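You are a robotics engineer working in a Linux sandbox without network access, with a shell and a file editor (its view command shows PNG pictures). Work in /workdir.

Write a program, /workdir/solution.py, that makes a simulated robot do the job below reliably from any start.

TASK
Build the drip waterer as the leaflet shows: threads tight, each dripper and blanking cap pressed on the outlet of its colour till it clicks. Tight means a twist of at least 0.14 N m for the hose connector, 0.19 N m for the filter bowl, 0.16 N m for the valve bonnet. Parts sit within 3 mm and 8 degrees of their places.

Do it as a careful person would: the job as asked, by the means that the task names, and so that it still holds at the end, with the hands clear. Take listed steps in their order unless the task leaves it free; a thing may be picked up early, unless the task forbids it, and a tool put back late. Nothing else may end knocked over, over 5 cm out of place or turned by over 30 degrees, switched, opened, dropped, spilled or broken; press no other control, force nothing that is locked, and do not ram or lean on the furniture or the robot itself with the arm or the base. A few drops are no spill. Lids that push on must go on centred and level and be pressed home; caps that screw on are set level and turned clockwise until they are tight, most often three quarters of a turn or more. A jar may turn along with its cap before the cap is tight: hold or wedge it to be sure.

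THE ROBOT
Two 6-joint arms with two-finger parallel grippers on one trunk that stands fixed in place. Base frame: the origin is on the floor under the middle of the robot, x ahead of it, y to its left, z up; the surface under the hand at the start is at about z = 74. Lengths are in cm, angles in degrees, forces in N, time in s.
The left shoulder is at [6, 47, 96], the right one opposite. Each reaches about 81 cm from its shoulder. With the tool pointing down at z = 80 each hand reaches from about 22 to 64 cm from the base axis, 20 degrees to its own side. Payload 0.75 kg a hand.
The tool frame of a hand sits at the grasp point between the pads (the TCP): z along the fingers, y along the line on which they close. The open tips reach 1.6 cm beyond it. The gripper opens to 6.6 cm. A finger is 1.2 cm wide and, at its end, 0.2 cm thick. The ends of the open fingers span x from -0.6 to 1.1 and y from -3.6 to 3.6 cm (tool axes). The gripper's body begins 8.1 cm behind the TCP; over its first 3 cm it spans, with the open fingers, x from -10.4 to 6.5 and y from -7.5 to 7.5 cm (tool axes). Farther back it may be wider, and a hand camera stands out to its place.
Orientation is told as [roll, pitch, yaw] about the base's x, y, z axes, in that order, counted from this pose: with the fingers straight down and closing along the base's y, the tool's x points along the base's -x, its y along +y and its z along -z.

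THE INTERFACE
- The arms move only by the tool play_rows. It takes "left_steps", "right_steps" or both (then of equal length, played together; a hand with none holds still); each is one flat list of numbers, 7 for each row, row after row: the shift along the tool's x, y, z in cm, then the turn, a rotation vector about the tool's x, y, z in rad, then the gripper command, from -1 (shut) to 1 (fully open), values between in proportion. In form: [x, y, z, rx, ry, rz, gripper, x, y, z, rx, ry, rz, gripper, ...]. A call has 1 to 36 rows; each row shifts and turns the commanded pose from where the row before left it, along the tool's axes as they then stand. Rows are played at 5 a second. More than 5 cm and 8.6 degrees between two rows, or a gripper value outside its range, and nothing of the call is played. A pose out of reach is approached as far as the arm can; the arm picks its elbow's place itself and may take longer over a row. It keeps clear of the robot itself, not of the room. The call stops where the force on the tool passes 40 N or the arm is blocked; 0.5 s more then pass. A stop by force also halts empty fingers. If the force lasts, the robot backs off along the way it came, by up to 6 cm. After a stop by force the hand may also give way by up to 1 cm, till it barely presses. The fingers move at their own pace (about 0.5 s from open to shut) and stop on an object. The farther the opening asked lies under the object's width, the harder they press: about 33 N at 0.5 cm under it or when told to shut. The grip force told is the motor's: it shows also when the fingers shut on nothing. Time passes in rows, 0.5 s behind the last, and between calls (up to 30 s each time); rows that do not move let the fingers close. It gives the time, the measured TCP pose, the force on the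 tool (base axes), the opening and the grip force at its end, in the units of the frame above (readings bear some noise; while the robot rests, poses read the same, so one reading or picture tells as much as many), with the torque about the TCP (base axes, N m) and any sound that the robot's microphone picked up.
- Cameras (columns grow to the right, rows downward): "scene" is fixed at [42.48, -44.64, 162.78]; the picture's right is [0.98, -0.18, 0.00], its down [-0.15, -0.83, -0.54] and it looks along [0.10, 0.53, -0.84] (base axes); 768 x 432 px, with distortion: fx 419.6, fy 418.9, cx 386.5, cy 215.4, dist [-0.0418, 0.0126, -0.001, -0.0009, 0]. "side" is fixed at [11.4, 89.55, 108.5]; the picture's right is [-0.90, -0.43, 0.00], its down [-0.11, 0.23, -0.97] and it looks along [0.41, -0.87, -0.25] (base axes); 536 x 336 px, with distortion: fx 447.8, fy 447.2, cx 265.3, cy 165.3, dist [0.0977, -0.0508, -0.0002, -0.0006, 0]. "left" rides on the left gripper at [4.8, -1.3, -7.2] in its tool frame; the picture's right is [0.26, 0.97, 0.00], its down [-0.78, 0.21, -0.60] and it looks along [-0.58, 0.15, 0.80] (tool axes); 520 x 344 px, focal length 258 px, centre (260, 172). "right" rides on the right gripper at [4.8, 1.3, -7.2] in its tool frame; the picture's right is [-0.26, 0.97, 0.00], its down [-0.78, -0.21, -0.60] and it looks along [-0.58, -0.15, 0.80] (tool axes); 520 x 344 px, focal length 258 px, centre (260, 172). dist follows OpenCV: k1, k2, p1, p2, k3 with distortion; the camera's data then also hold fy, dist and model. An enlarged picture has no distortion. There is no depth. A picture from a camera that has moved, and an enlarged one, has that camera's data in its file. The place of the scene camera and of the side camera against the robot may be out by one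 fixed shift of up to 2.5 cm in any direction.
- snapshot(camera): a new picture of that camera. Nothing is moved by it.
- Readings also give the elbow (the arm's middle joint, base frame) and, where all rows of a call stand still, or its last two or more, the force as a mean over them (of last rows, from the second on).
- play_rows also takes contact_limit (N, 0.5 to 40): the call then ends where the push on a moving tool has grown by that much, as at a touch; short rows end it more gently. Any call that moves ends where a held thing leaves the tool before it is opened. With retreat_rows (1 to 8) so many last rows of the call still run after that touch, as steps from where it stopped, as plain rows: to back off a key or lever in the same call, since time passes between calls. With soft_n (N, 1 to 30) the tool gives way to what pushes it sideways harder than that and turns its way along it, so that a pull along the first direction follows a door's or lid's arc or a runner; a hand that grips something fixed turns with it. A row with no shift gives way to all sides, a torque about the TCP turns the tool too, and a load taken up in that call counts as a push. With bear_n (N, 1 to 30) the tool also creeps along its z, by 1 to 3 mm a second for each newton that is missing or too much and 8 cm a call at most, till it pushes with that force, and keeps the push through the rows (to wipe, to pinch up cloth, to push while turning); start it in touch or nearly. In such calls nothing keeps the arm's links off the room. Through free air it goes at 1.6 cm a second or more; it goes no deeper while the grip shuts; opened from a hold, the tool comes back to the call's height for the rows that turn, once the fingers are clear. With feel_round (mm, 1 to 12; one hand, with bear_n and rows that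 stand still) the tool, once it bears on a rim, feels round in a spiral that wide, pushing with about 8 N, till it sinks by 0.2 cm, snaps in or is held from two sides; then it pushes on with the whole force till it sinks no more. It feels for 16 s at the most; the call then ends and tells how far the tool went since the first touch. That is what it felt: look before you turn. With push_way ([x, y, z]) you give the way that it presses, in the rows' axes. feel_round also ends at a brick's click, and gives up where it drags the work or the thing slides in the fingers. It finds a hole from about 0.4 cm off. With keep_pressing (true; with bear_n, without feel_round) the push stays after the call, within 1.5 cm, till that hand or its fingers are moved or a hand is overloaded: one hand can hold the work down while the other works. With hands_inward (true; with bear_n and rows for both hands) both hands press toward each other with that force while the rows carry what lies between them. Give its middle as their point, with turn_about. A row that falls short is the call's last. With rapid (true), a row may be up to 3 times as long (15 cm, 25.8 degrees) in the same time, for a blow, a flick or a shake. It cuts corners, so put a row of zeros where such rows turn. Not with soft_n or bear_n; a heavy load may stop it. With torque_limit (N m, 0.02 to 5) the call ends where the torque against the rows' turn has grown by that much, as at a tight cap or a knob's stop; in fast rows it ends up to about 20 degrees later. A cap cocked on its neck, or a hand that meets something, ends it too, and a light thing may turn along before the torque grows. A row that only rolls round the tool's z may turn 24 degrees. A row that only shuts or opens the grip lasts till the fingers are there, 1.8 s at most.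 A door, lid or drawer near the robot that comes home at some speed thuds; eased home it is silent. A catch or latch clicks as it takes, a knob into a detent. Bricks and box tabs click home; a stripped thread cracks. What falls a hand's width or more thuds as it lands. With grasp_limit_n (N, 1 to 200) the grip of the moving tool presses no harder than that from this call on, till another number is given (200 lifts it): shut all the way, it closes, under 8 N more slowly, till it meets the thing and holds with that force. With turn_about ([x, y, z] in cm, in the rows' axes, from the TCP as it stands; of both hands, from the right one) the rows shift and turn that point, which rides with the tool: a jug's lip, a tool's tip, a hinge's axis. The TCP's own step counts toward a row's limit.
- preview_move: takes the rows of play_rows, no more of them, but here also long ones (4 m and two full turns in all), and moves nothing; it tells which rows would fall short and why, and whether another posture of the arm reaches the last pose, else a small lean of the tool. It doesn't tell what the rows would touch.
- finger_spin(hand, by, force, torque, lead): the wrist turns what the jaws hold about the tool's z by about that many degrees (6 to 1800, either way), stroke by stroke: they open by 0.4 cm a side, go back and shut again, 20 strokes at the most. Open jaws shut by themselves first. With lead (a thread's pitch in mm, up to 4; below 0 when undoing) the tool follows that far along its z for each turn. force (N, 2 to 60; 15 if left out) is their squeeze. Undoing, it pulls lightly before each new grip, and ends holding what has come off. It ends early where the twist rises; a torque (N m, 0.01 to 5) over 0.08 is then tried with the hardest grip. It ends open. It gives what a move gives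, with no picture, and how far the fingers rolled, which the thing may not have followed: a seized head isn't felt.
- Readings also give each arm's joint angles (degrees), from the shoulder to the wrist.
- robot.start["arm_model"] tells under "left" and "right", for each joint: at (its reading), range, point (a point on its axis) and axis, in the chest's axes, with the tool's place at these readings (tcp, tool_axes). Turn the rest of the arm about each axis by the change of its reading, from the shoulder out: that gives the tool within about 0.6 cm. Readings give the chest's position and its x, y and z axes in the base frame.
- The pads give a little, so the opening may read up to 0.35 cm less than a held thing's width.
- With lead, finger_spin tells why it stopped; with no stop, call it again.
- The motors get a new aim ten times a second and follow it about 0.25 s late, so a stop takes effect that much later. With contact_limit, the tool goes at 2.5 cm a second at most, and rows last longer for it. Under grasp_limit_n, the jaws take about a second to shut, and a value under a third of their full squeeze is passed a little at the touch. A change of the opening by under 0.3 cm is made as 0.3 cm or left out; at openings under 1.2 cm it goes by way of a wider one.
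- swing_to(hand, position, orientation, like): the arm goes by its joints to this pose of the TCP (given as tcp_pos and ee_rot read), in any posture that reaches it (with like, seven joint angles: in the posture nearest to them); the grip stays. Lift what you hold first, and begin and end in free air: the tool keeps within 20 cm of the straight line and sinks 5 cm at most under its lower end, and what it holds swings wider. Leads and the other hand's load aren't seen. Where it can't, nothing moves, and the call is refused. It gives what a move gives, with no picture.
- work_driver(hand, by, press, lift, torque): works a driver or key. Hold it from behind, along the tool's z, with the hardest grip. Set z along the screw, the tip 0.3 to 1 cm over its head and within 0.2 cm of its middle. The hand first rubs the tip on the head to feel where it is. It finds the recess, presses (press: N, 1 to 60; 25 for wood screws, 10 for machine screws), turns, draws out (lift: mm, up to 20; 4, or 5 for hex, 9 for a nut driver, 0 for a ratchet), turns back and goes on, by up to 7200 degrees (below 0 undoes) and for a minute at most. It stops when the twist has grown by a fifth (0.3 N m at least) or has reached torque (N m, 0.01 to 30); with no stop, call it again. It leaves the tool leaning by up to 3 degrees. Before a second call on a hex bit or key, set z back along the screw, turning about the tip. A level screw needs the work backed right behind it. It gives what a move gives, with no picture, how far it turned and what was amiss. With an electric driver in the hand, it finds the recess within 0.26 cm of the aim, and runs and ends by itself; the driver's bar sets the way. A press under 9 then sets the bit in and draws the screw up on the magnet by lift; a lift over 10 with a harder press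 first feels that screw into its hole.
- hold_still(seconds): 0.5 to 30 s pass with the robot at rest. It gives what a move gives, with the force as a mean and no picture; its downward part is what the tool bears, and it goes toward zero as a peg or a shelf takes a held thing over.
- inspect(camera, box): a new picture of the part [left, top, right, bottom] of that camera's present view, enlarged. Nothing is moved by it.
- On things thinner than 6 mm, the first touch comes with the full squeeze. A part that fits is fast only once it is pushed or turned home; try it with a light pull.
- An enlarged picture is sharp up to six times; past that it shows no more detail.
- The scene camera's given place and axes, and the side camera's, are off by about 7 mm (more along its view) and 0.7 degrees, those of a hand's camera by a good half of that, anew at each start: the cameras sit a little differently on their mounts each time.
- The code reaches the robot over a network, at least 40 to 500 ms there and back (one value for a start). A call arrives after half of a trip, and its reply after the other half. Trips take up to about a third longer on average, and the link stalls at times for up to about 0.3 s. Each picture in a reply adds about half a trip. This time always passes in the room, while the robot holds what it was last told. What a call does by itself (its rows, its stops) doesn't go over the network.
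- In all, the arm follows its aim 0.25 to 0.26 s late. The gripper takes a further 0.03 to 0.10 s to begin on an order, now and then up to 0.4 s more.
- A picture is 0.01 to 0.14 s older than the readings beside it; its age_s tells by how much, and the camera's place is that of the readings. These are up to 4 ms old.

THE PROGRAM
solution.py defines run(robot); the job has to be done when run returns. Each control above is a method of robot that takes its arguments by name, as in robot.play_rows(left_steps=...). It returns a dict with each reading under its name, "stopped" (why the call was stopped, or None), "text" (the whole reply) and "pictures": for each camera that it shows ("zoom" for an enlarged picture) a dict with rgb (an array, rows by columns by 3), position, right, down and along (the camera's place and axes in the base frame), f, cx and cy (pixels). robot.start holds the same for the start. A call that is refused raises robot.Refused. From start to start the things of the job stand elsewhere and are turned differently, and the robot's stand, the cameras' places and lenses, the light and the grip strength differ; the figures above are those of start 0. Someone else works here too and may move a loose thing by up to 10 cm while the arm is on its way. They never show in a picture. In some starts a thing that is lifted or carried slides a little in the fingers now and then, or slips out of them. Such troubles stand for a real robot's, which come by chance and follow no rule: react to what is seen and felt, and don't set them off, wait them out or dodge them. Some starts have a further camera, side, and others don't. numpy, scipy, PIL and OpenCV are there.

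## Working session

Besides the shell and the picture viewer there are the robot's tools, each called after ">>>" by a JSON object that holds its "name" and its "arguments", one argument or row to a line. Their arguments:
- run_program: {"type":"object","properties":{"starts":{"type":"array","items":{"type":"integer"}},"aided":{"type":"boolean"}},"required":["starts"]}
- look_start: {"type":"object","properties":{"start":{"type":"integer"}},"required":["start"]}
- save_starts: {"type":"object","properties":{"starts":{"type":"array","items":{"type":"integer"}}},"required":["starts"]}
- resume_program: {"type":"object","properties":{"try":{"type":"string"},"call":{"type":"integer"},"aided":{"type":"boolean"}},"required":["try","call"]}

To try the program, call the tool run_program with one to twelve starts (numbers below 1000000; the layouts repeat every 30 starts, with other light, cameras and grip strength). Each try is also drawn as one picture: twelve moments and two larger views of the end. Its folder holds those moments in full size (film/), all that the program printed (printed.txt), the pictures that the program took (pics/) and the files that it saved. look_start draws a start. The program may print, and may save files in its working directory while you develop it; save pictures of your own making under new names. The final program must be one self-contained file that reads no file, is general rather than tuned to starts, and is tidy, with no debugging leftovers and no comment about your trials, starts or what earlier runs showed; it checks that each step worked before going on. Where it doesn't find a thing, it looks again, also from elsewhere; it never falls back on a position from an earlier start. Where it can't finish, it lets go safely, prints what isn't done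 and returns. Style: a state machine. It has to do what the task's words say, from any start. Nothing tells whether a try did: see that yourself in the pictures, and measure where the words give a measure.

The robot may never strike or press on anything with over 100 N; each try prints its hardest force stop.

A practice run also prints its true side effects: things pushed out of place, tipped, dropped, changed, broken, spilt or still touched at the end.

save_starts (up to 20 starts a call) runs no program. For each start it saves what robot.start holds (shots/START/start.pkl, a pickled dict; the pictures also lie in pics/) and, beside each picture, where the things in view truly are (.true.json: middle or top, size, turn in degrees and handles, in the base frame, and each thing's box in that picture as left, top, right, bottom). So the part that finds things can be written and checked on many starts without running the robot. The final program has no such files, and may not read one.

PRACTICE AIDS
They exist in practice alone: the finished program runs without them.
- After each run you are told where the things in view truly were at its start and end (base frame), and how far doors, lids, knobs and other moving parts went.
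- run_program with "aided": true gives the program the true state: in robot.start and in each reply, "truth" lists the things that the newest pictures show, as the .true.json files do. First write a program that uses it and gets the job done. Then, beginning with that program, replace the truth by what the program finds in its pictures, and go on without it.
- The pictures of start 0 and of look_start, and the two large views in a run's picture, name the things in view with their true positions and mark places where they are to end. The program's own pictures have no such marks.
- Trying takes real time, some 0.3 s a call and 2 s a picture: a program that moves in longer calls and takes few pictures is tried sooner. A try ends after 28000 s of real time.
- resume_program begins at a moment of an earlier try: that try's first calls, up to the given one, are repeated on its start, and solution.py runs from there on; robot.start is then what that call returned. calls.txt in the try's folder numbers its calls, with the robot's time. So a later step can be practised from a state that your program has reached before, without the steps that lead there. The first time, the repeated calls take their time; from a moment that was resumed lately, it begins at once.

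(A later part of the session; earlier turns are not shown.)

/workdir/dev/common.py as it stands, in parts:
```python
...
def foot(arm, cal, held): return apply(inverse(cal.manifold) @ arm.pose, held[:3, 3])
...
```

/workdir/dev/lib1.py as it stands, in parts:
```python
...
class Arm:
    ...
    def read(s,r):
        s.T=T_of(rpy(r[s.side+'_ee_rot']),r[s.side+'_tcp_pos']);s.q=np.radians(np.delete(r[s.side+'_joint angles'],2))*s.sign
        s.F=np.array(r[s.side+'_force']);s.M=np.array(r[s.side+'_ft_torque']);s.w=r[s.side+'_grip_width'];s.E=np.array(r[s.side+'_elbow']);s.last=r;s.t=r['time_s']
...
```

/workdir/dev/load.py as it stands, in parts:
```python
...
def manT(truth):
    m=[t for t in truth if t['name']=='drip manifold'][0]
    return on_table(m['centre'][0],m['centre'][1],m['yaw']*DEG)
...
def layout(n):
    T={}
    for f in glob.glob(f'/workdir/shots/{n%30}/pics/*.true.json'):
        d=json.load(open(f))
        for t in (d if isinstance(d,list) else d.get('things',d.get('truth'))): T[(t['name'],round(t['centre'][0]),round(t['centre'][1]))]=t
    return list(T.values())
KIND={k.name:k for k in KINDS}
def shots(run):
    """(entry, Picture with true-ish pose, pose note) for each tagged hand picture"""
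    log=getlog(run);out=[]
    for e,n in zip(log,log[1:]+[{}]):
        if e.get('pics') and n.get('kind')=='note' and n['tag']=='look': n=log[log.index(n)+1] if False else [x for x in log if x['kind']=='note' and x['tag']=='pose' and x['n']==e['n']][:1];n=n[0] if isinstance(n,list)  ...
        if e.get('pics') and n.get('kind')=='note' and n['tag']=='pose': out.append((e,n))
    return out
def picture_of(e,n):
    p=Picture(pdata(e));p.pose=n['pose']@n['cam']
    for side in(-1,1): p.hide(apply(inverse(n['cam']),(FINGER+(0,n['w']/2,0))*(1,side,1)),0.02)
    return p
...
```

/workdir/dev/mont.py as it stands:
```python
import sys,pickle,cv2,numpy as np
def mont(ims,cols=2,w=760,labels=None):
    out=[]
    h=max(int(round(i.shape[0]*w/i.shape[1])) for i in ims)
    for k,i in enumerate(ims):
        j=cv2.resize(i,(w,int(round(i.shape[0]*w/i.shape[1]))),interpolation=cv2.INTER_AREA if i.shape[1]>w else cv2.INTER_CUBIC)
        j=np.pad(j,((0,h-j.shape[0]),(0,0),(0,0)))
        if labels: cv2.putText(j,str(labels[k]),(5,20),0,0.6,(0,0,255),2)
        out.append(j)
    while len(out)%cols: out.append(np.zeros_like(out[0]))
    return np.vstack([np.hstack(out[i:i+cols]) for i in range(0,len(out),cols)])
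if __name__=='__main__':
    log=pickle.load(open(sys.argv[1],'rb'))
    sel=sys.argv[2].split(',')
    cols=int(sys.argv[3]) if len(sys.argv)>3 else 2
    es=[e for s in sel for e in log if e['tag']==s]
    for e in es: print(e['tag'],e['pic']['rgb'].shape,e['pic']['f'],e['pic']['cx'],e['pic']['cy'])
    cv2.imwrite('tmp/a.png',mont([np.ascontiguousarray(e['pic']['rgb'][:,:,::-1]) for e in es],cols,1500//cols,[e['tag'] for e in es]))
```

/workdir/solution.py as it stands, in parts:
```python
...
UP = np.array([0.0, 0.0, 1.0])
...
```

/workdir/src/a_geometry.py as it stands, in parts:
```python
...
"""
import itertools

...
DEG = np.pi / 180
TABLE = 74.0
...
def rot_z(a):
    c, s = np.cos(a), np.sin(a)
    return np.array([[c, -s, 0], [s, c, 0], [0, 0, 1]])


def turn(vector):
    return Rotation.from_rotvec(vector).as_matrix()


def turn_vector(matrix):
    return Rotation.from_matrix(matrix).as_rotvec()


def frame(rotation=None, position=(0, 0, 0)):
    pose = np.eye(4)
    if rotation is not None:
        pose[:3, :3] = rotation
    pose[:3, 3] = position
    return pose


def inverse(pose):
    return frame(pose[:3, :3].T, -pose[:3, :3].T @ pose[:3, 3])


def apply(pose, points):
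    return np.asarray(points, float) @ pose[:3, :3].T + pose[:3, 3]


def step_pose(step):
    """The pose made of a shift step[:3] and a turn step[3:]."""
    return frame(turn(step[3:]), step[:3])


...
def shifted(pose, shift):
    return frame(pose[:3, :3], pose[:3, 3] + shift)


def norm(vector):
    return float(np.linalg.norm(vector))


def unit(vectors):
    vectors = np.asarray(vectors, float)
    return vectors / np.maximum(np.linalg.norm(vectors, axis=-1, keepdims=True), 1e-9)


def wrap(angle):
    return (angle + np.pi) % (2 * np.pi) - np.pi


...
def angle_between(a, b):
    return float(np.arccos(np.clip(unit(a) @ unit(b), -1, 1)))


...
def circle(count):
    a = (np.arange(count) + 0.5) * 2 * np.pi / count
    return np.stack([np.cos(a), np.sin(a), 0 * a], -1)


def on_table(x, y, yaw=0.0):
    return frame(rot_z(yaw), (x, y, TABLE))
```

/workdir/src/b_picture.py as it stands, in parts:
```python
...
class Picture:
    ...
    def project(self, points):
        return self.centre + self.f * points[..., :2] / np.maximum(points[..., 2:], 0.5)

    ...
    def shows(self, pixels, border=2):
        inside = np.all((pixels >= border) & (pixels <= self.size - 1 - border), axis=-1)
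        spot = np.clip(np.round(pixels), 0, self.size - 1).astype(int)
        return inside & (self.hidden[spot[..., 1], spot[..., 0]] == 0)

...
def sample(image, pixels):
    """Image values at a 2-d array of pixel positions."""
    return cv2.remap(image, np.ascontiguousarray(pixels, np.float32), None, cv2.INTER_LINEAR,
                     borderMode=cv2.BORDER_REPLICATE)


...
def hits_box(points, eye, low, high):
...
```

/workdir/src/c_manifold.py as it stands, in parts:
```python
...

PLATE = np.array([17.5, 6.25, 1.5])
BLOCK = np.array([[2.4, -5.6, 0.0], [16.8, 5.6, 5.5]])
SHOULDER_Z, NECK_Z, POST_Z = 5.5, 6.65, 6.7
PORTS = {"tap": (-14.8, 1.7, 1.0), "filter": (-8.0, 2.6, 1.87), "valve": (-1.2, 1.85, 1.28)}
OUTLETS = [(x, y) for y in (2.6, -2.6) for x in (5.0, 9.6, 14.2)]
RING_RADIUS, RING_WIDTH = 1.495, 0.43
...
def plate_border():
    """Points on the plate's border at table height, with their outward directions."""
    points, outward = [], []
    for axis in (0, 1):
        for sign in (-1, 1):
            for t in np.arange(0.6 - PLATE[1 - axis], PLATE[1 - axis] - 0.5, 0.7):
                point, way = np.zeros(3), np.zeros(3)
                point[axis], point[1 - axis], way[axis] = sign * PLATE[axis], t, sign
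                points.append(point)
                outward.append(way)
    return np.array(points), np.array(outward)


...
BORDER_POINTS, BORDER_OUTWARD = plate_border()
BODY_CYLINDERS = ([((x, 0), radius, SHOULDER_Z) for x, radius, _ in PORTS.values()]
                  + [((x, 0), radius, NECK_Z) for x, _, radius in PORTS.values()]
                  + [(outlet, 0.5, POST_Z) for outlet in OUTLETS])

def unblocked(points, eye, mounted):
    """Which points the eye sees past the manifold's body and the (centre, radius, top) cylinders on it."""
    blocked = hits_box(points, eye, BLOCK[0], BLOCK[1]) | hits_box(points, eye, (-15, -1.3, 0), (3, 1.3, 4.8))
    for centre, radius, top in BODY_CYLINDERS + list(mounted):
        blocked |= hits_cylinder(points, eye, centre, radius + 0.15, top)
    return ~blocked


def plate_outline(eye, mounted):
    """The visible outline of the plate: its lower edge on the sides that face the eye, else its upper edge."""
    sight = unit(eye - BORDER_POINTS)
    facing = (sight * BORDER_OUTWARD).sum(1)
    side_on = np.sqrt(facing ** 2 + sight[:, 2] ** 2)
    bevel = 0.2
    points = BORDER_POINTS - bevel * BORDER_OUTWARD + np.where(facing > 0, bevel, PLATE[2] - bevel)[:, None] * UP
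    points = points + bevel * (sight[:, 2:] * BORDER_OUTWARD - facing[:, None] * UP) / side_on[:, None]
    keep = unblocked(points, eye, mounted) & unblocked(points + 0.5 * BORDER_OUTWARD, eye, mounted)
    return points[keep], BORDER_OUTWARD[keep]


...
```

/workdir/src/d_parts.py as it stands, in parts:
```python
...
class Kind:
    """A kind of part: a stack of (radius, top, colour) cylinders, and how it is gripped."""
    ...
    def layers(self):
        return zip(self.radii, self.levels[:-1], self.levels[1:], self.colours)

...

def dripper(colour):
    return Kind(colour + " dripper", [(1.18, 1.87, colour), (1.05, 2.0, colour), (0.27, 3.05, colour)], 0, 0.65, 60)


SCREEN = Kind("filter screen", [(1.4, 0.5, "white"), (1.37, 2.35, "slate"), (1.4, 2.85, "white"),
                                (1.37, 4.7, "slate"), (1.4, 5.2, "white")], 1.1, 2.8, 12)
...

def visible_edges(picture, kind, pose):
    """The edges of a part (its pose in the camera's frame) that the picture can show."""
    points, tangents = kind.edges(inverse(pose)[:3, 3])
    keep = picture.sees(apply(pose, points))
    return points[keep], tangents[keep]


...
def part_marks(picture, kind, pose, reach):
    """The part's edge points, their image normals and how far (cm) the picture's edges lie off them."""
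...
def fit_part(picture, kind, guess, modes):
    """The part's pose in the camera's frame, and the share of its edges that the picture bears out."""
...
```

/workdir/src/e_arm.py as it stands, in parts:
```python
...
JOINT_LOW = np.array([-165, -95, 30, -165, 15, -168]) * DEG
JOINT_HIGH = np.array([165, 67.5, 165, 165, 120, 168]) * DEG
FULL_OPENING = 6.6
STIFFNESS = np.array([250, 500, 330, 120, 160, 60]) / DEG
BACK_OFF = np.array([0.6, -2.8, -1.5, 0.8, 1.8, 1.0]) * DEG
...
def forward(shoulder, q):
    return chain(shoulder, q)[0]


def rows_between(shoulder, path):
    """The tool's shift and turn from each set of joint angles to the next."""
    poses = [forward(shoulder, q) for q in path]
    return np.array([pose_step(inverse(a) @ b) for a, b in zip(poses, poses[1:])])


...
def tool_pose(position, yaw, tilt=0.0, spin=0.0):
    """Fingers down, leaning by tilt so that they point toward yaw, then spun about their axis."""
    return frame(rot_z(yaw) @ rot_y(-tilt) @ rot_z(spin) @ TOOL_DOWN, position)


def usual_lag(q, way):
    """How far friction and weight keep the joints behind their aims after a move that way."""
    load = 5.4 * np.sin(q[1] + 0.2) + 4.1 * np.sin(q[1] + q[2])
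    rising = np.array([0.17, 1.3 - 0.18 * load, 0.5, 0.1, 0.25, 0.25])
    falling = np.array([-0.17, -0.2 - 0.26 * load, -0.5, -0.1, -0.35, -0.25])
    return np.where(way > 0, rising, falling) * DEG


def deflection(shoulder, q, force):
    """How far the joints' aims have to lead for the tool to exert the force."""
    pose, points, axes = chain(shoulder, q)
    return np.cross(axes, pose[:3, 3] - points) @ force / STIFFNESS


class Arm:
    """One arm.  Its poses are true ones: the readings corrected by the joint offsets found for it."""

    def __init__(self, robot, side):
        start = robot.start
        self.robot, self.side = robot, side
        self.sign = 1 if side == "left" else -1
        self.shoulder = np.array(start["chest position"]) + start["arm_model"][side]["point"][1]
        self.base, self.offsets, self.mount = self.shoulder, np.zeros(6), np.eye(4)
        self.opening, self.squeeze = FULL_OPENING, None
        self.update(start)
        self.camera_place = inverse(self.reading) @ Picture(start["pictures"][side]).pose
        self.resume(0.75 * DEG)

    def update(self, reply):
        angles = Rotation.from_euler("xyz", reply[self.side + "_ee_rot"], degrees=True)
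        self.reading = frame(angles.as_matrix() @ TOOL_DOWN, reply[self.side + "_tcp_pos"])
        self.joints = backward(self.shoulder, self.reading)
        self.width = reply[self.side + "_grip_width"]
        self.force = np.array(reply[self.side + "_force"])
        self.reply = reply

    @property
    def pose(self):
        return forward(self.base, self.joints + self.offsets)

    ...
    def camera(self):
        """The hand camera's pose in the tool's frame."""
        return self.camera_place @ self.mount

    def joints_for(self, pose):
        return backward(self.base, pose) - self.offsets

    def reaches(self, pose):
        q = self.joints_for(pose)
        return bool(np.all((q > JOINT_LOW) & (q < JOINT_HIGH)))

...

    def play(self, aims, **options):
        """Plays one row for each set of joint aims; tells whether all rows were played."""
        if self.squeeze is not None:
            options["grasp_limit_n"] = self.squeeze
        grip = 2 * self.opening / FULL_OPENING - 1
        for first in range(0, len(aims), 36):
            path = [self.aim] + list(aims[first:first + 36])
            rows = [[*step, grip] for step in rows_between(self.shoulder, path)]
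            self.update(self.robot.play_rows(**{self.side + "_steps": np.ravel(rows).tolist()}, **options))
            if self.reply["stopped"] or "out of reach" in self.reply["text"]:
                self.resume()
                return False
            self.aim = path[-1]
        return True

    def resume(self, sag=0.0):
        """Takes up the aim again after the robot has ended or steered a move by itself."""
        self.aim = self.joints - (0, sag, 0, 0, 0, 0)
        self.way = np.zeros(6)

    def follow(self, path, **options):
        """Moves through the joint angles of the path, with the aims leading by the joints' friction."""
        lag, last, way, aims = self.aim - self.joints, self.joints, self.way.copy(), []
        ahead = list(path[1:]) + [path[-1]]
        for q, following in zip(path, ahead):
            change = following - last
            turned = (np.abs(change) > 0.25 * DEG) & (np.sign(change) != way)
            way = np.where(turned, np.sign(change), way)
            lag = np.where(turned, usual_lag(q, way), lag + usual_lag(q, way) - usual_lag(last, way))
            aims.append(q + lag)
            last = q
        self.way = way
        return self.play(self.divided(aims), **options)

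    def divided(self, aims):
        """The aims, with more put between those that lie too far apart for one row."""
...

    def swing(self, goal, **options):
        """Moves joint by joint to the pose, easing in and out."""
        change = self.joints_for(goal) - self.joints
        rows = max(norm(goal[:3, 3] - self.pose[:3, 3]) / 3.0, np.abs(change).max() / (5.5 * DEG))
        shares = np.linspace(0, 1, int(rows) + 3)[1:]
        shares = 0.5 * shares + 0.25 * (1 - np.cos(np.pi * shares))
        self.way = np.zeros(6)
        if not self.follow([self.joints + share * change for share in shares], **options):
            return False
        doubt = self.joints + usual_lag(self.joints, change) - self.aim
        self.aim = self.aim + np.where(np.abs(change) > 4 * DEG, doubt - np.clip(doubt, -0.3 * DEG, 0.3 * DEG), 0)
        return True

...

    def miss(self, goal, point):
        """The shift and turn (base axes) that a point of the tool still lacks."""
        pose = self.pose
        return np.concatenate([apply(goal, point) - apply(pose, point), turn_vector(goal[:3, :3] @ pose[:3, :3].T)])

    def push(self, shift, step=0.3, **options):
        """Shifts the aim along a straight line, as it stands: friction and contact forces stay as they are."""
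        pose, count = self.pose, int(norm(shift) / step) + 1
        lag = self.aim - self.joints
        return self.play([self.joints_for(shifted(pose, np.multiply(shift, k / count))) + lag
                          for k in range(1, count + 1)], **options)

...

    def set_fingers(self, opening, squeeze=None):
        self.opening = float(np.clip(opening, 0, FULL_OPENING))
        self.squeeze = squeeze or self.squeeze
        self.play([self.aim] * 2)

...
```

View /workdir/tmp/a.png

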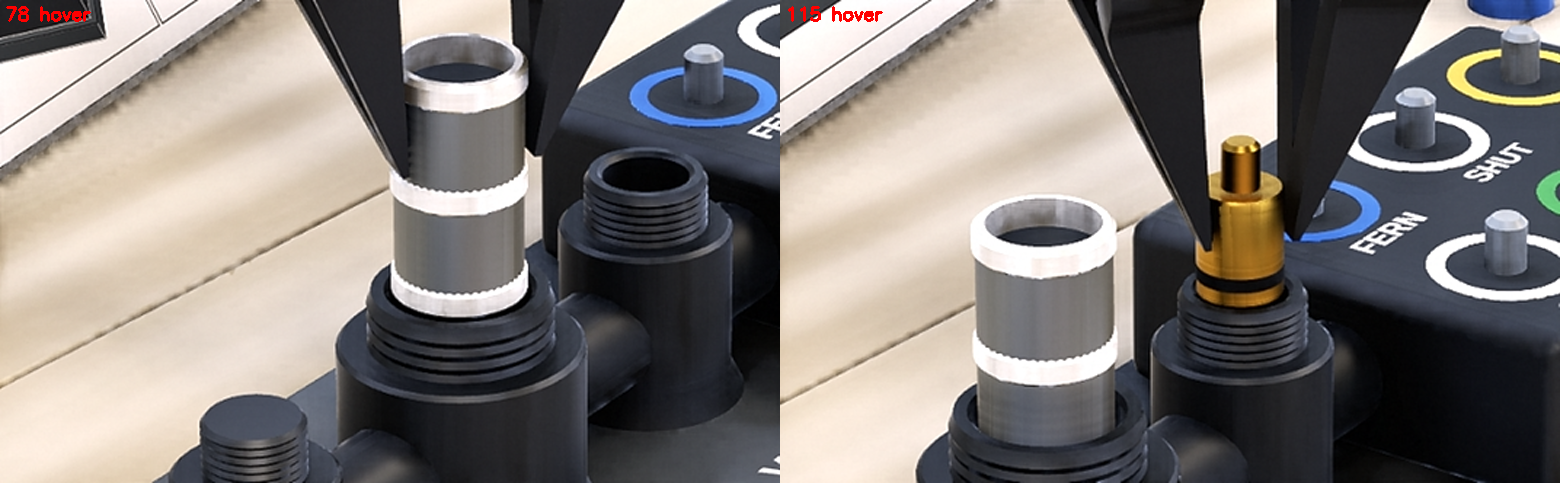

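```bash
cd /workdir; python3 - <<'E'
s=open('src/c_manifold.py').read()
s=s.replace('''PLATE = np.array([17.5, 6.25, 1.5])
BLOCK = np.array([[2.4, -5.6, 0.0], [16.8, 5.6, 5.5]])
SHOULDER_Z, NECK_Z, POST_Z = 5.5, 6.65, 6.7
''','''PLATE = np.array([[-17.5, -6.25, 0.25], [17.5, 6.25, 1.78]])
BLOCK = np.array([[2.4, -5.6, 0.0], [16.8, 5.6, 5.8]])
PIPE = np.array([[-15.0, -1.3, 0.0], [3.0, 1.3, 5.1]])
SEAT_Z, NECK_Z, POST_RADIUS = 5.8, 7.0, 0.4
''')
s=s.replace('1.52,','1.83,').replace('5.53','5.83')
s=s.replace('np.arange(0.6 - PLATE[1 - axis], PLATE[1 - axis] - 0.5, 0.7)','np.arange(PLATE[0, 1 - axis] + 0.6, PLATE[1, 1 - axis] - 0.5, 0.7)').replace('sign * PLATE[axis]','sign * PLATE[1, axis]')
s=s.replace('SHOULDER_Z','SEAT_Z').replace('(outlet, 0.5, POST_Z)','(outlet, POST_RADIUS, NECK_Z)')
s=s.replace('hits_box(points, eye, BLOCK[0], BLOCK[1]) | hits_box(points, eye, (-15, -1.3, 0), (3, 1.3, 4.8))','hits_box(points, eye, *BLOCK) | hits_box(points, eye, *PIPE)')
s=s.replace('''    points = BORDER_POINTS - bevel * BORDER_OUTWARD + np.where(facing > 0, bevel, PLATE[2] - bevel)[:, None] * UP
''','''    levels = np.where(facing > 0, PLATE[0, 2] + bevel, PLATE[1, 2] - bevel)
    points = BORDER_POINTS - bevel * BORDER_OUTWARD + levels[:, None] * UP
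''')
open('src/c_manifold.py','w').write(s)
E
cat > tmp/v.py <<'E'
exec(open('/workdir/dev/load.py').read())
from scipy.optimize import least_squares
stacks={
'filter screen':([(1.4,.5,'white'),(1.37,2.35,'slate'),(1.4,2.85,'white'),(1.37,4.65,'slate'),(1.4,5.2,'white')],1.15,1.4,5.2),
'filter bowl':([(2.37,6.05,'teal'),(2.2,6.2,'teal')],0,2.37,6.2),
'valve piston':([(.88,.42,'brass'),(.9,.75,'black'),(.88,2.4,'brass'),(.37,3.3,'brass'),(.28,3.4,'brass')],0,.9,3.4),
'valve spring':([(.73,1.85,'steel')],.52,.73,1.85),
'valve bonnet':([(1.78,4.95,'grey'),(1.62,5.1,'grey')],0,1.77,5.1),
'hose connector':([(1.63,1.75,'o'),(1.45,1.95,'o'),(.82,2.65,'o'),(1.0,3.0,'o'),(.8,3.6,'o'),(.87,3.85,'black'),(.8,4.2,'o'),(.68,4.3,'o')],.42,1.62,4.3),
'dripper':([(1.18,1.83,'c'),(1.0,2.0,'c'),(.27,3.0,'c'),(.19,3.1,'c')],0,1.17,3.1),
'blanking cap':([(.93,1.63,'white'),(.76,1.8,'white')],0,.93,1.8)}
S=shots('019_start14')
for name,(stack,bore,R0,H0) in stacks.items():
    views=[];n_=len(stack);x=np.array([s[0] for s in stack]+[s[1] for s in stack]+[bore]);x0=x.copy()
    mk=lambda x:Kind(name,[(x[i],x[n_+i],'c') for i in range(n_)],x[-1] if bore else 0,0,0)
    for e,n in S:
        if not e['tag'].endswith(name) or e['n'] in(121,131): continue
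        p=picture_of(e,n);ts=[t for t in e['r']['truth'] if t['name']==e['tag']];t=min(ts,key=lambda t:norm(p.project(apply(inverse(p.pose),t['centre']))-p.size/2))
        G=inverse(p.pose)@on_table(*t['centre'][:2]);T,s=fit_part(p,mk(x),G,np.diag([.7,.7,.6,.03,.03,0])[:5])
        if s>.55: views.append([p,T,G,e['n']])
    for it in range(4):
        k=mk(x);marks=[part_marks(p,k,T,.07) for p,T,_,_ in views]
        def where(m):
            r=np.hypot(m[:,0],m[:,1]);cand=np.r_[k.radii,x[-1]];ri=np.abs(r[:,None]-cand).argmin(1)
            for j in range(len(m)):
                c=[i for i in range(n_) if abs(k.radii[i]-r[j])<1e-6 and k.levels[i]-1e-6<=m[j,2]<=k.levels[i+1]+1e-6]
                if c: ri[j]=c[0]
            zi=np.abs(m[:,2:]-k.levels).argmin(1);on=np.abs(m[:,2]-k.levels[zi])<1e-6;return np.where(ri==n_,2*n_,ri),zi,on
        W=[where(m[0]) for m in marks]
        def res(y):
            out=[];d=y[:len(x)]
            for j,((p,T,G,_),(m,nr,f,g),(ri,zi,on)) in enumerate(zip(views,marks,W)):
                mm=np.c_[unit(m[:,:2])*d[ri][:,None],np.where(on,np.r_[0,d[n_:2*n_]][zi],m[:,2])];P=T@step_pose(np.r_[y[len(x)+5*j:][:5],0]);c=apply(P,mm)
                out.append(g*((f-p.project(c))*nr).sum(1)*c[:,2]/p.f/.02);out.append((inverse(G)@P)[:2,2]/.02)
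            return np.concatenate(out+[(d-x0)/.06,[(d[:n_].max()-R0)/.003,(d[2*n_-1]-H0)/(.003 if 'spring' not in name else .1)]])
        r=least_squares(res,np.r_[x,np.zeros(5*len(views))],loss='soft_l1');x=r.x[:len(x)]
        for j,v in enumerate(views): v[1]=v[1]@step_pose(np.r_[r.x[len(x)+5*j:][:5],0])
    print(name,[(round(float(x[i]),2),round(float(x[n_+i]),2)) for i in range(n_)],round(x[-1],2),'z',[round(float((p.pose@T)[2,3]-73.7),2) for p,T,_,_ in views])
E
python3 tmp/v.py
```

```text
Traceback (most recent call last):
  File "/workdir/tmp/v.py", line 19, in <module>
    G=inverse(p.pose)@on_table(*t['centre'][:2]);T,s=fit_part(p,mk(x),G,np.diag([.7,.7,.6,.03,.03,0])[:5])
                                                     ~~~~~~~~^^^^^^^^^^^^^^^^^^^^^^^^^^^^^^^^^^^^^^^^^^^^^
  File "/workdir/src/d_parts.py", line 137, in fit_part
    weights, support = search_part(picture, kind, guess, modes), 0.0
                       ~~~~~~~~~~~^^^^^^^^^^^^^^^^^^^^^^^^^^^^^
  File "/workdir/src/d_parts.py", line 94, in search_part
    points, tangents = visible_edges(picture, kind, guess)
                       ~~~~~~~~~~~~~^^^^^^^^^^^^^^^^^^^^^^
  File "/workdir/src/d_parts.py", line 72, in visible_edges
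    points, tangents = kind.edges(inverse(pose)[:3, 3])
                       ~~~~~~~~~~^^^^^^^^^^^^^^^^^^^^^^
  File "/workdir/src/d_parts.py", line 32, in edges
    rims = [(self.radii[0], 0.0), (self.radii[-1], self.height)] + [(self.bore, self.height)] * (self.bore > 0)
                                                                   ~~~~~~~~~~~~~~~~~~~~~~~~~~~^~~~~~~~~~~~~~~~~
TypeError: can't multiply sequence by non-int of type 'numpy.bool'
```

```bash
cd /workdir; python3 - <<'E'
s=open('src/d_parts.py').read()
s=s.replace(" + [(self.bore, self.height)] * (self.bore > 0)\n","\n        rims += [(self.bore, self.height)] if self.bore else []\n")
open('src/d_parts.py','w').write(s)
E
python3 tmp/v.py
```

```text
filter screen [(1.34, 0.57), (1.34, 2.29), (1.35, 2.85), (1.35, 4.63), (1.4, 5.2)] 1.15 z [-0.2, -0.2, -0.21]
filter bowl [(2.4, 5.9), (2.23, 6.2)] -0.0 z [-0.05, -0.06, -0.05]
valve piston [(0.86, 0.37), (0.92, 0.66), (0.9, 2.38), (0.4, 3.27), (0.31, 3.4)] 0.0 z [-0.17, -0.25, -0.42]
valve spring [(0.73, 1.71)] 0.55 z [-0.26]
valve bonnet [(1.79, 4.88), (1.61, 5.1)] 0.0 z [0.06, 0.16]
hose connector [(1.62, 1.69), (1.45, 1.91), (0.79, 2.7), (0.98, 2.89), (0.78, 3.74), (0.88, 3.74), (0.8, 4.18), (0.72, 4.3)] 0.43 z [-0.06, -0.05, 0.03]
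dripper [(1.18, 1.79), (1.0, 2.0), (0.3, 2.92), (0.2, 3.1)] 0.0 z [1.02, 0.62, 0.99, 0.92, 0.47, 0.74]
blanking cap [(0.93, 1.6), (0.74, 1.8)] 0.0 z [1.11, 0.61, 1.06, 0.99, 0.53, 1.01]
```

```bash
cd /workdir; python3 - <<'E'
s=open('src/d_parts.py').read()
a=s.index('def dripper(');b=s.index('def visible_edges')
s=s[:a]+'''SCREEN = Kind("filter screen", [(1.37, 0.57, "white"), (1.34, 2.3, "slate"), (1.37, 2.87, "white"),
                                (1.34, 4.63, "slate"), (1.4, 5.2, "white")], 1.15, 2.8, 14)
BOWL = Kind("filter bowl", [(2.39, 5.98, "teal"), (2.22, 6.2, "teal")], 0, 3.4, 25)
PISTON = Kind("valve piston", [(0.87, 0.37, "brass"), (0.92, 0.67, "black"), (0.9, 2.39, "brass"),
                               (0.4, 3.28, "brass"), (0.31, 3.4, "brass")], 0, 1.45, 16)
SPRING = Kind("valve spring", [(0.73, 1.9, "steel")], 0.55, 0.7, 8)
BONNET = Kind("valve bonnet", [(1.79, 4.9, "grey"), (1.61, 5.1, "grey")], 0, 3.2, 25)
CONNECTOR = Kind("hose connector", [(1.62, 1.7, "orange"), (1.45, 1.9, "orange"), (0.79, 2.7, "orange"),
                                    (0.98, 2.9, "orange"), (0.79, 3.62, "orange"), (0.88, 3.82, "black"),
                                    (0.8, 4.18, "orange"), (0.72, 4.3, "orange")], 0.43, 0.6, 25)
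DRIPPERS = {colour: Kind(colour + " dripper", [(1.18, 1.8, colour), (1.0, 2.0, colour), (0.3, 2.95, colour),
                                               (0.2, 3.1, colour)], 0, 0.65, 25)
            for colour in ("red", "green", "yellow", "blue")}
CAP = Kind("blanking cap", [(0.93, 1.6, "white"), (0.74, 1.8, "white")], 0, 0.55, 25)
LEFT_KINDS = [SCREEN, BOWL, PISTON, SPRING, BONNET, CONNECTOR]
RIGHT_KINDS = [*DRIPPERS.values(), CAP]


'''+s[b:]
open('src/d_parts.py','w').write(s)

s=open('src/c_manifold.py').read()
s+='''

def spot_manifold(picture):
    """The middle and the long way of the dark oblong on the table, or None where the picture shows none."""
    xs, ys = np.arange(20, 95, 0.5), np.arange(-35, 60, 0.5)
    grid = np.stack(np.meshgrid(xs, ys, [TABLE + 3], indexing="ij"), -1)[:, :, 0]
    pixels = picture.project(apply(inverse(picture.pose), grid))
    shown, value = picture.shows(pixels), sample(picture.value, pixels)
    dark = np.where(value < 0.5 * np.percentile(value[shown], 75), 1.0, -1.0) * shown
    near = np.stack(np.meshgrid(*[np.arange(-23, 23.1, 0.5)] * 2, [0], indexing="ij"), -1)[:, :, 0]
    best, place = 0.0, None
    for yaw in np.arange(-180, 0, 4) * DEG:
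        beyond = (np.abs(near @ rot_z(yaw)) - PLATE[1])[..., :2].max(-1)
        scores = cv2.filter2D(dark, -1, (beyond < 0) - 1.0 * ((beyond > 1) & (beyond < 4)), borderType=0)
        i, j = np.unravel_index(scores.argmax(), scores.shape)
        if scores[i, j] > max(best, 0.8 * (beyond < 0).sum()):
            best, place = scores[i, j], (xs[i], ys[j], yaw)
    return place


def ring_colours(picture, pose, mounted):
    """The colours that the picture shows on each outlet's ring."""
    eye, colours = inverse(pose)[:3, 3], []
    for outlet in OUTLETS:
        points = circle(24) * RING_RADIUS + (*outlet, SEAT_Z)
        pixels = picture.project(apply(pose, points))
        colours.append(sample(picture.colour, pixels[None])[0][picture.shows(pixels) & unblocked(points, eye, mounted)])
    return colours
'''
open('src/c_manifold.py','w').write(s)

s=open('src/e_arm.py').read()
s=s.replace('''FULL_OPENING = 6.6
''','''FULL_OPENING, FULL_SQUEEZE = 6.6, 200
TRAVEL_Z = TABLE + 19
''')
s=s.replace('''class Arm:''','''class Dropped(Exception):
    """The held thing has left the fingers."""


class Obstructed(Exception):
    """A move was stopped by force, or fell short."""


class Arm:''',1)
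a=s.index('    def play(self');b=s.index('    def resume(')
s=s[:a]+'''    def raised(self, pose, level):
        """The pose lifted to the level, and drawn in as far as the arm needs to reach it there."""
        pose = shifted(pose, max(level - pose[2, 3], 0) * UP)
        inward = unit((self.shoulder - pose[:3, 3]) * (1, 1, 0))
        for _ in range(80):
            if self.joints_for(pose)[2] > JOINT_LOW[2]:
                break
            pose = shifted(pose, 0.25 * inward)
        return pose

    def column(self, pose):
        """Joint angles from the pose up to the height of travel."""
        levels = np.linspace(pose[2, 3], max(TRAVEL_Z, pose[2, 3]), int(max(TRAVEL_Z - pose[2, 3], 0) / 1.7) + 2)
        return [self.joints_for(self.raised(pose, level)) for level in levels]

    def play(self, aims, **options):
        """Plays one row for each set of joint aims; tells whether it got through without meeting a given limit."""
        grip = 2 * self.opening / FULL_OPENING - 1
        for first in range(0, len(aims), 36):
            path = [self.aim] + list(aims[first:first + 36])
            rows = np.ravel([[*step, grip] for step in rows_between(self.shoulder, path)]).tolist()
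            self.update(self.robot.play_rows(**{self.side + "_steps": rows}, grasp_limit_n=self.squeeze, **options))
            self.snapped |= "snap" in self.reply["text"] or "click" in self.reply["text"]
            stop = self.reply["stopped"] or ("out of reach" if "out of reach" in self.reply["text"] else None)
            if stop and "torque_limit" in options and "measured one" not in stop:
                self.aim = np.append(self.joints[:5] + self.lag[:5], self.joints[5])
                return False
            if stop:
                self.resume()
                raise (Dropped if "left the tool" in stop else Obstructed)(stop)
            self.aim, self.lag = path[-1], path[-1] - self.joints
        return True

'''+s[b:]
s=s.replace('''        self.opening, self.squeeze = FULL_OPENING, None
''','''        self.opening, self.squeeze, self.snapped = FULL_OPENING, FULL_SQUEEZE, False
''')
s=s.replace('''        self.way = np.zeros(6)

    def follow(self, path, **options):''','''        self.lag, self.way = self.aim - self.joints, np.zeros(6)

    def follow(self, path):''')
s=s.replace('''        self.way = way
        return self.play(self.divided(aims), **options)''','''        self.way = way
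        self.play(self.divided(aims))''')
s=s.replace('''        self.force = np.array(reply[self.side + "_force"])
''','''        self.force = np.array(reply[self.side + "_force"])
        self.twist = reply[self.side + "_ft_torque"][2]
''')
a=s.index('    def swing(self');b=s.index('    def miss(')
s=s[:a]+'''    def swing(self, goal):
        """Moves joint by joint to the pose, easing in and out, and no lower than both ends."""
        change, floor = self.joints_for(goal) - self.joints, min(goal[2, 3], self.pose[2, 3])
        rows = max(norm(goal[:3, 3] - self.pose[:3, 3]) / 3.0, np.abs(change / (1, 1, 1, 1, 1, 1.3)).max() / (5.5 * DEG))
        shares = np.linspace(0, 1, int(rows) + 3)[1:]
        path = [self.joints + share * change for share in 0.5 * shares + 0.25 * (1 - np.cos(np.pi * shares))]
        poses = [forward(self.base, q + self.offsets) for q in path]
        self.way = np.zeros(6)
        self.follow([q if pose[2, 3] > floor - 1 else self.joints_for(self.raised(pose, floor - 1))
                     for q, pose in zip(path, poses)])
        doubt = self.joints + usual_lag(self.joints, change) - self.aim
        self.aim = self.aim + np.where(np.abs(change) > 4 * DEG, doubt - np.clip(doubt, -0.3 * DEG, 0.3 * DEG), 0)

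    def rise(self):
        if self.pose[2, 3] < TRAVEL_Z - 2:
            self.follow(self.column(self.pose)[1:])

    def travel(self, goal):
        """Moves to the pose over everything that stands on the table."""
        self.rise()
        self.swing(self.raised(goal, TRAVEL_Z))
        if goal[2, 3] < TRAVEL_Z:
            self.follow(self.column(goal)[-2::-1])

    def park(self):
        self.travel(tool_pose((25, 37 * self.sign, 108), 0))

    def slide(self, *goals):
        """Moves along straight lines through the poses."""
        start, poses = self.pose, []
        for goal in goals:
            shift, twist = goal[:3, 3] - start[:3, 3], turn_vector(goal[:3, :3] @ start[:3, :3].T)
            count = int(max(norm(shift) / 1.5, norm(twist) / (5 * DEG))) + 1
            poses += [frame(turn(twist * k / count) @ start[:3, :3], start[:3, 3] + shift * k / count)
                      for k in range(1, count + 1)]
            start = goal
        self.follow([self.joints_for(pose) for pose in poses])

'''+s[b:]
a=s.index('    def push(self');b=s.index('    def set_fingers(')
s=s[:a]+'''    def push(self, shift, step=0.3, roll=0.0, roll_step=20 * DEG, **options):
        """Shifts the aim along a straight line, as it stands: friction and contact forces stay as they are."""
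        pose, count = self.pose, int(max(norm(shift) / step, abs(roll) / roll_step)) + 1
        lag = self.aim - self.joints
        aims = [self.joints_for(shifted(pose, np.multiply(shift, k / count))) + lag for k in range(1, count + 1)]
        return self.play([aim + (0, 0, 0, 0, 0, roll * (k + 1) / count) for k, aim in enumerate(aims)], **options)

    def sink_to(self, level):
        """Lowers the tool till it stands at the level."""
        self.push((level - self.pose[2, 3] + 0.1) * UP, 0.45)
        for _ in range(3):
            if self.pose[2, 3] > level + 0.08:
                self.push(max(level - self.pose[2, 3], -0.25) * UP)

    def bear(self, force):
        """Adds to the force that the tool exerts on what it touches."""
        self.ease(self.aim + deflection(self.shoulder, self.joints, np.asarray(force, float)))

    def ease(self, aim):
        self.play(self.divided([self.aim + (aim - self.aim) * k / 3 for k in (1, 2, 3)]))

    def drag(self, shift):
        """Pulls what the fingers hold across the table."""
        start, lag, way = self.pose[:3, 3], self.lag, unit(shift)
        self.bear(16 * way + 6 * UP)
        for _ in range(int(norm(shift)) + 6):
            gone = self.pose[:3, 3] - start
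            if gone @ way > norm(shift) - 0.3:
                break
            astray = gone - (gone @ way) * way
            self.push(min(1.8, norm(shift) - gone @ way) * way - np.clip(0.6 * astray, -0.7, 0.7), 0.5)
        self.ease(self.joints + lag)

    def settle(self, goal, point=(0, 0, 0), across=0.05, height=0.2, tries=8):
        """Brings a point of the tool to where the goal puts it, coming from above each time.

        The joints stick and slip, so each try backs off and comes in from the same side."""
        limits = np.array([across, across, height, 0.6 * DEG, 0.6 * DEG, 2 * DEG])
        target, self.way = self.joints_for(goal), -np.sign(BACK_OFF)
        lag = usual_lag(target, self.way)
        for attempt in range(tries):
            self.play(self.divided([target + lag + share * BACK_OFF for share in (1, 1, 0.7, 0.45, 0.2, 0)]))
            miss = self.miss(goal, point) / limits
            if max(norm(miss[:2]), abs(miss[2]), norm(miss[3:5]) / 1.5) < 1 + 0.15 * attempt:
                break
            lag = lag + np.clip(target - self.joints, -DEG, DEG) * (1.0, 0.7, 0.5)[min(attempt, 2)]

'''+s[b:]
open('src/e_arm.py','w').write(s)
E
cat > src/g_planning.py <<'E'


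# ---------------------------------------------------------------- planning

TIP = 1.6
TILTS = np.array([0, 8, 14, 20, 26, 32, 38, 44, 50]) * DEG
SCREWING_REACH, OUTLET_REACH = 56.0, 66.5
FRICTION_CENTRE, FRICTION_RADIUS = np.array([1.5, 0.0, 0.0]), 16.0


class Loose:
    """A part on the table."""

    def __init__(self, kind, pose, score):
        self.kind, self.pose, self.score = kind, pose, score

    @property
    def middle(self):
        return apply(self.pose, self.kind.height / 2 * UP)


class Room:
    """What stands on the table: the manifold, the (kind, seat) pairs mounted on it and the loose parts."""

    def __init__(self):
        self.manifold, self.mounted, self.loose = None, [], []

    def mounted_cylinders(self):
        return [(seat[:2], radius, seat[2] + top) for kind, seat in self.mounted for radius, _, top, _ in kind.layers()]

    def clearance(self, points, without=None):
        """The least distance of the points from everything; heights count threefold, as they are known best."""
        local = apply(inverse(self.manifold), points)
        gaps = [(np.linalg.norm(local[:, :2] - centre, axis=1) - radius, local[:, 2] - top)
                for centre, radius, top in BODY_CYLINDERS + self.mounted_cylinders()]
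        gaps += [(np.maximum(low - local, local - high)[:, :2].max(1), local[:, 2] - high[2])
                 for low, high in (PLATE, BLOCK, PIPE)]
        for part in self.loose:
            if part is not without:
                for centre in apply(part.pose, np.outer((0.15, 0.5, 0.85), UP) * part.kind.height):
                    gaps.append((np.linalg.norm(points[:, :2] - centre[:2], axis=1) - part.kind.radius - 0.3,
                                 points[:, 2] - 2 * part.middle[2] + TABLE))
        return min(3 * local[:, 2].min(), *(np.maximum(beside, 3 * above).min() for beside, above in gaps))


@functools.lru_cache
def gripper_points(opening):
    """Points on the fingers, the camera and the body of the gripper."""
    points = [(x, y, -7.0) for x in (3, 5, 6.5) for y in np.linspace(-3, 3, 5)]
    points += [(x, y, -8.1) for x in np.linspace(-10.4, 6.5, 12) for y in np.linspace(-7.5, 7.5, 11)]
    for rise in (0, 0.3, 0.7, 1.2, 1.8, 2.4, 3, 3.7, 4.5, 5.3, 6.2, 7.2, 8.4):
        half, thickness = min(0.55 + 0.37 * rise, 2.7), min(0.2 + 0.42 * rise, 2.6)
        points += [(x, side * (opening / 2 + y), TIP - rise) for side in (-1, 1) for y in (0, thickness)
                   for x in np.linspace(-half, half, 3 + int(rise / 2))]
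    return np.array(points)


def grip_on(tips, tilt):
    """The tool's pose in the frame of an upright cylinder, with the lowest corner of its tips at that height."""
    inset = 0.4 + 0.5 * np.sin(tilt)
    return tool_pose((0, 0, tips + inset * np.cos(tilt) + 0.5 * np.sin(tilt)), 0, tilt) @ frame(None, (inset - TIP) * UP)


def stance(arm, room, foot, grip, opening, lift=4.0, without=None, yaws=None):
    """The best way to have the tool at a part's foot with this grip: its cost and the part's frame."""
    bearing, best = arm.bearing(foot), (np.inf, None)
    for yaw in bearing + np.arange(-150, 151, 10) * DEG if yaws is None else yaws:
        place = frame(rot_z(yaw), foot)
        pose = place @ grip
        joints = [arm.joints_for(shifted(pose, z * UP)) for z in (0, lift)]
        spare = min(np.min(joints - JOINT_LOW), np.min(JOINT_HIGH - joints))
        cost = abs(wrap(yaw - bearing)) + 3 * max(0.0, 1 - spare / (10 * DEG)) ** 2 + 0.5 * abs(joints[0][3])
        if spare < 0 or cost > best[0] or not arm.reaches(arm.raised(pose, TRAVEL_Z)):
            continue
        points = apply(pose, gripper_points(round(opening, 1)))
        gap = room.clearance(points, without)
        toward_leaflet = np.max(points[:, 0] - max(foot[0], 62) - 0.45 * (points[:, 2] - TABLE))
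        cost += 6 * max(0.0, 1.3 - gap) ** 2 + max(0.0, toward_leaflet - 1)
        if gap > 0.3 and cost < best[0]:
            best = cost, place
    return best


def plan_transfer(arm, room, part, target, lift):
    """The cost, the grip and the frame for taking a part so that it can be set down at the target."""
    best, width = (np.inf, None, None), 2 * part.kind.radius
    for tilt in TILTS:
        grip, cost = grip_on(part.kind.tips, tilt), 6 * tilt
        if cost < best[0]:
            taking, place = stance(arm, room, part.pose[:3, 3], grip, width + 1.4, 5.0, part)
            if cost + taking < best[0]:
                cost += taking + stance(arm, room, target, grip, width + 0.7, lift, part)[0]
                best = min(best, (cost, grip, place), key=lambda plan: plan[0])
    return best


def plate_distance(manifold, points):
    local = apply(inverse(manifold), points)
    return np.linalg.norm(np.maximum(np.abs(local[..., :2]) - PLATE[1, :2], 0), axis=-1)


def free_spots(arm, room, part, sweep=()):
    """Places on the table within easy reach where a part has room, the best first."""
    spots = np.array([(x, y, TABLE) for x in np.arange(35, 62, 2.0) for y in np.arange(-50, 63, 2.0)])
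    reach = np.linalg.norm(spots[:, :2] - arm.shoulder[:2], axis=1)
    room_left = np.min([plate_distance(pose, spots) - 1.5 for pose in [room.manifold, *sweep]]
                       + [np.linalg.norm(spots[:, :2] - other.middle[:2], axis=1) - other.kind.radius
                          for other in room.loose if other is not part], axis=0) - part.kind.radius
    costs = 0.1 * np.linalg.norm(spots - part.middle, axis=1) + np.maximum(6 - room_left, 0) + 0.15 * np.abs(reach - 50)
    usable = (reach > 36) & (reach < 55) & (room_left > 2)
    return spots[usable][np.argsort(costs[usable])][:12]


def reach_lacking(manifold, arms, seats):
    """By how much the arms fall short of working on these seats with the manifold at this place."""
    lacks = [31 - apply(manifold, PLATE[1] * [(1, 1, 0), (1, -1, 0), (-1, 1, 0), (-1, -1, 0)])[:, 0].min()]
    for seat in seats:
        arm, reach = (arms[1], OUTLET_REACH) if seat[0] > 0 else (arms[0], SCREWING_REACH)
        lacks.append(norm((apply(manifold, seat) - arm.shoulder)[:2]) - reach)
    return max(lacks)


def dragged(manifold, handle, way, length):
    """The manifold's poses, cm by cm, as it is pulled by the handle."""
    poses = [manifold]
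    for _ in range(length):
        lever = poses[-1][:3, :3] @ (handle - FRICTION_CENTRE)
        swivel = rot_z(np.cross(lever, way)[2] / (FRICTION_RADIUS ** 2 + lever @ lever)) @ poses[-1][:3, :3]
        poses.append(frame(swivel, apply(poses[-1], handle) + way - swivel @ handle))
    return poses


def in_the_way(room, sweep):
    """The loose parts that the manifold would touch, or leave without room for the fingers."""
    return [part for part in room.loose if min(
        min(plate_distance(pose, part.middle) for pose in sweep) - 1.2 * min(1, norm(sweep[-1][:3, 3] - sweep[0][:3, 3]) / 4),
        plate_distance(sweep[-1], part.middle) - 1.5) < part.kind.radius
        and plate_distance(sweep[0], part.middle) > min(plate_distance(pose, part.middle) for pose in sweep) + 0.2]


def plan_pull(arms, room, seats):
    """How to pull the manifold into reach: arm, tool pose, opening, shift and the poses it goes through."""
    taken = [tuple(seat[:2]) for kind, seat in room.mounted if kind not in (SCREEN, PISTON, SPRING)]
    handles = [((x, 0), radius, (4.3, 5.25)) for x, radius, _ in PORTS.values()]
    handles += [(outlet, POST_RADIUS, (6.05,)) for outlet in OUTLETS]
    options = []
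    for (centre, radius, levels), angle in itertools.product(handles, np.arange(0, 360, 10) * DEG):
        if centre not in taken:
            handle, way = np.array([*centre, 0.0]), rot_z(angle)[:, 0]
            sweep = dragged(room.manifold, handle, way, 20)
            lacks = [max(reach_lacking(pose, arms, seats), 0) + 0.05 * k for k, pose in enumerate(sweep)]
            sweep = sweep[:max(int(np.argmin(lacks)), 1) + 1]
            cost = 4 * min(lacks) + 2 * len(in_the_way(room, sweep)) + (8 if radius < 1 else 0)
            options.append((cost, handle, radius, levels, angle, sweep))
    best = (np.inf, None)
    for cost, handle, radius, levels, angle, sweep in sorted(options, key=lambda option: option[0])[:40]:
        shift, opening = apply(sweep[-1], handle) - apply(sweep[0], handle), min(2 * radius + 1.6, FULL_OPENING)
        yaws = [angle + side * np.pi / 2 + slant * DEG for side in (-1, 1) for slant in (-20, -10, 0, 10, 20)]
        for arm, tips, tilt in itertools.product(arms, levels, TILTS):
            total = cost + 3 * tilt + (tips == 5.25)
            if total < best[0]:
                grip = grip_on(tips, tilt)
                taking, place = stance(arm, room, apply(room.manifold, handle), grip, opening, yaws=yaws)
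                if total + 0.5 * taking < best[0] and arm.reaches(shifted(place @ grip, shift)):
                    best = total + 0.5 * taking, (arm, place @ grip, opening, shift, sweep)
    return best[1]


def plan_strokes(arm, room, foot, kind):
    """The longest run of the last joint in which the upright fingers can turn a part on its neck."""
    grip, runs = grip_on(kind.tips, 0), [[]]
    upright = frame(rot_z(arm.bearing(foot)), foot) @ grip
    for roll in np.arange(-160, 161, 4) * DEG:
        pose = upright @ frame(rot_z(roll - arm.joints_for(upright)[5]))
        if room.clearance(apply(pose, gripper_points(round(2 * kind.radius + 0.6, 1)))) > 0.25:
            runs[-1].append((roll, pose))
        else:
            runs.append([])
    run = max(runs, key=len)
    return (run[0][1], run[0][0], run[-1][0]) if len(run) > 5 and arm.reaches(run[0][1]) else None


def viewpoint(arm, target, distance, tilt=0.0, yaw=0.0, spin=0.0):
    """A pose from which the hand's camera has the target in the free upper part of its picture."""
    for lean in tilt + np.arange(0, 60, 4) * DEG:
        axes = tool_pose((0, 0, 0), arm.bearing(target) + yaw * arm.sign, lean, spin * arm.sign)[:3, :3]
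        sight = axes @ unit((-0.3, 0.08 * arm.sign, 0.95))
        position = target - axes @ arm.camera[:3, 3] - distance * sight
        position = position - sight * max(0.0, (TABLE + 15 - position[2]) / max(-sight[2], 0.3))
        pose = frame(axes, position)
        if arm.reaches(pose) and position[0] < 58:
            return pose
    return None
E
sed -i 's/^import itertools/import functools\nimport itertools/' src/a_geometry.py
cat > tmp/plan.py <<'E'
exec(open('/workdir/dev/load.py').read())
class Fake:
    def __init__(s,n): s.start=pickle.load(open(f'/workdir/shots/{n}/start.pkl','rb'))
STEPS=[(SCREEN,(-8,0,5.8),4),(BOWL,(-8,0,5.8),8),(PISTON,(-1.2,0,5.8),4),(SPRING,(-1.2,0,8.2),4),(BONNET,(-1.2,0,5.8),7),(CONNECTOR,(-14.8,0,5.8),4),(DRIPPERS['blue'],(5,2.6,5.8),4),(DRIPPERS['green'],(9.6,-2.6,5.8),4),(DRIPPERS['yellow'],(14.2,2.6,5.8),4),(DRIPPERS['red'],(14.2,-2.6,5.8),4),(CAP,(5,-2.6,5.8),4),(CAP,(9.6,2.6,5.8),4)]
for n in map(int,sys.argv[1:]) if len(sys.argv)>1 else range(30):
    f=Fake(n);arms=[Arm(f,'left'),Arm(f,'right')];T=layout(n);room=Room();room.manifold=manT(T);t0=time.time()
    room.loose=[Loose(KIND[t['name']],on_table(*t['centre'][:2]),1) for t in T if t['name'] in KIND];seats=[s[1] for s in STEPS];out=f'{n}: '
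    def move(part,sweep=()):
        arm=arms[part.kind in RIGHT_KINDS]
        for spot in free_spots(arm,room,part,sweep):
            c,g,pl=plan_transfer(arm,room,part,spot,4)
            if c<np.inf: part.pose=frame(None,spot);return f'[mv {part.kind.name[-7:]} {c:.0f}]'
        return '[STUCK]'
    for k in range(3):
        if reach_lacking(room.manifold,arms,seats)<1: break
        pl=plan_pull(arms,room,seats)
        if pl is None: out+='NOPULL ';break
        arm,pose,op,shift,sweep=pl
        for part in in_the_way(room,sweep): out+=move(part,sweep)
        h=apply(inverse(room.manifold),apply(pose,[0,0,1]));room.manifold=sweep[-1];out+=f'pull {arm.side[0]} h{h[0]:.0f},{h[2]:.0f} t{angle_between(pose[:3,2],-UP)/DEG:.0f} {shift[:2].round()} lack {reach_lacking(room.manifold,arms,seats):.1f} | '
    out+='(%.1fs) '%(time.time()-t0)
    for kind,seat,lift in STEPS:
        arm=arms[kind in RIGHT_KINDS];ps=[p for p in room.loose if p.kind is kind]
        if not ps: out+='? ';room.mounted.append((kind,np.array(seat)));continue
        part=ps[0];tg=apply(room.manifold,seat);c,g,pl=plan_transfer(arm,room,part,tg,lift)
        if c==np.inf: out+=move(part);c,g,pl=plan_transfer(arm,room,part,tg,lift)
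        out+='%d/%.0f '%(angle_between(g[:3,2],-UP)/DEG+.5,c) if g is not None else 'FAIL '
        room.loose.remove(part)
        if kind in(BOWL,BONNET,CONNECTOR): r=plan_strokes(arm,room,tg,kind);out+='<%d> '%((r[2]-r[1])/DEG) if r else '<NONE> '
        room.mounted.append((kind,np.array(seat)))
    print(out,flush=True)
E
time python3 tmp/plan.py
```

```text
Traceback (most recent call last):
  File "/workdir/tmp/plan.py", line 1, in <module>
    exec(open('/workdir/dev/load.py').read())
    ~~~~^^^^^^^^^^^^^^^^^^^^^^^^^^^^^^^^^^^^^
  File "<string>", line 41, in <module>
NameError: name 'KINDS' is not defined

real	0m1.274s
user	0m0.758s
sys	0m0.140s
```

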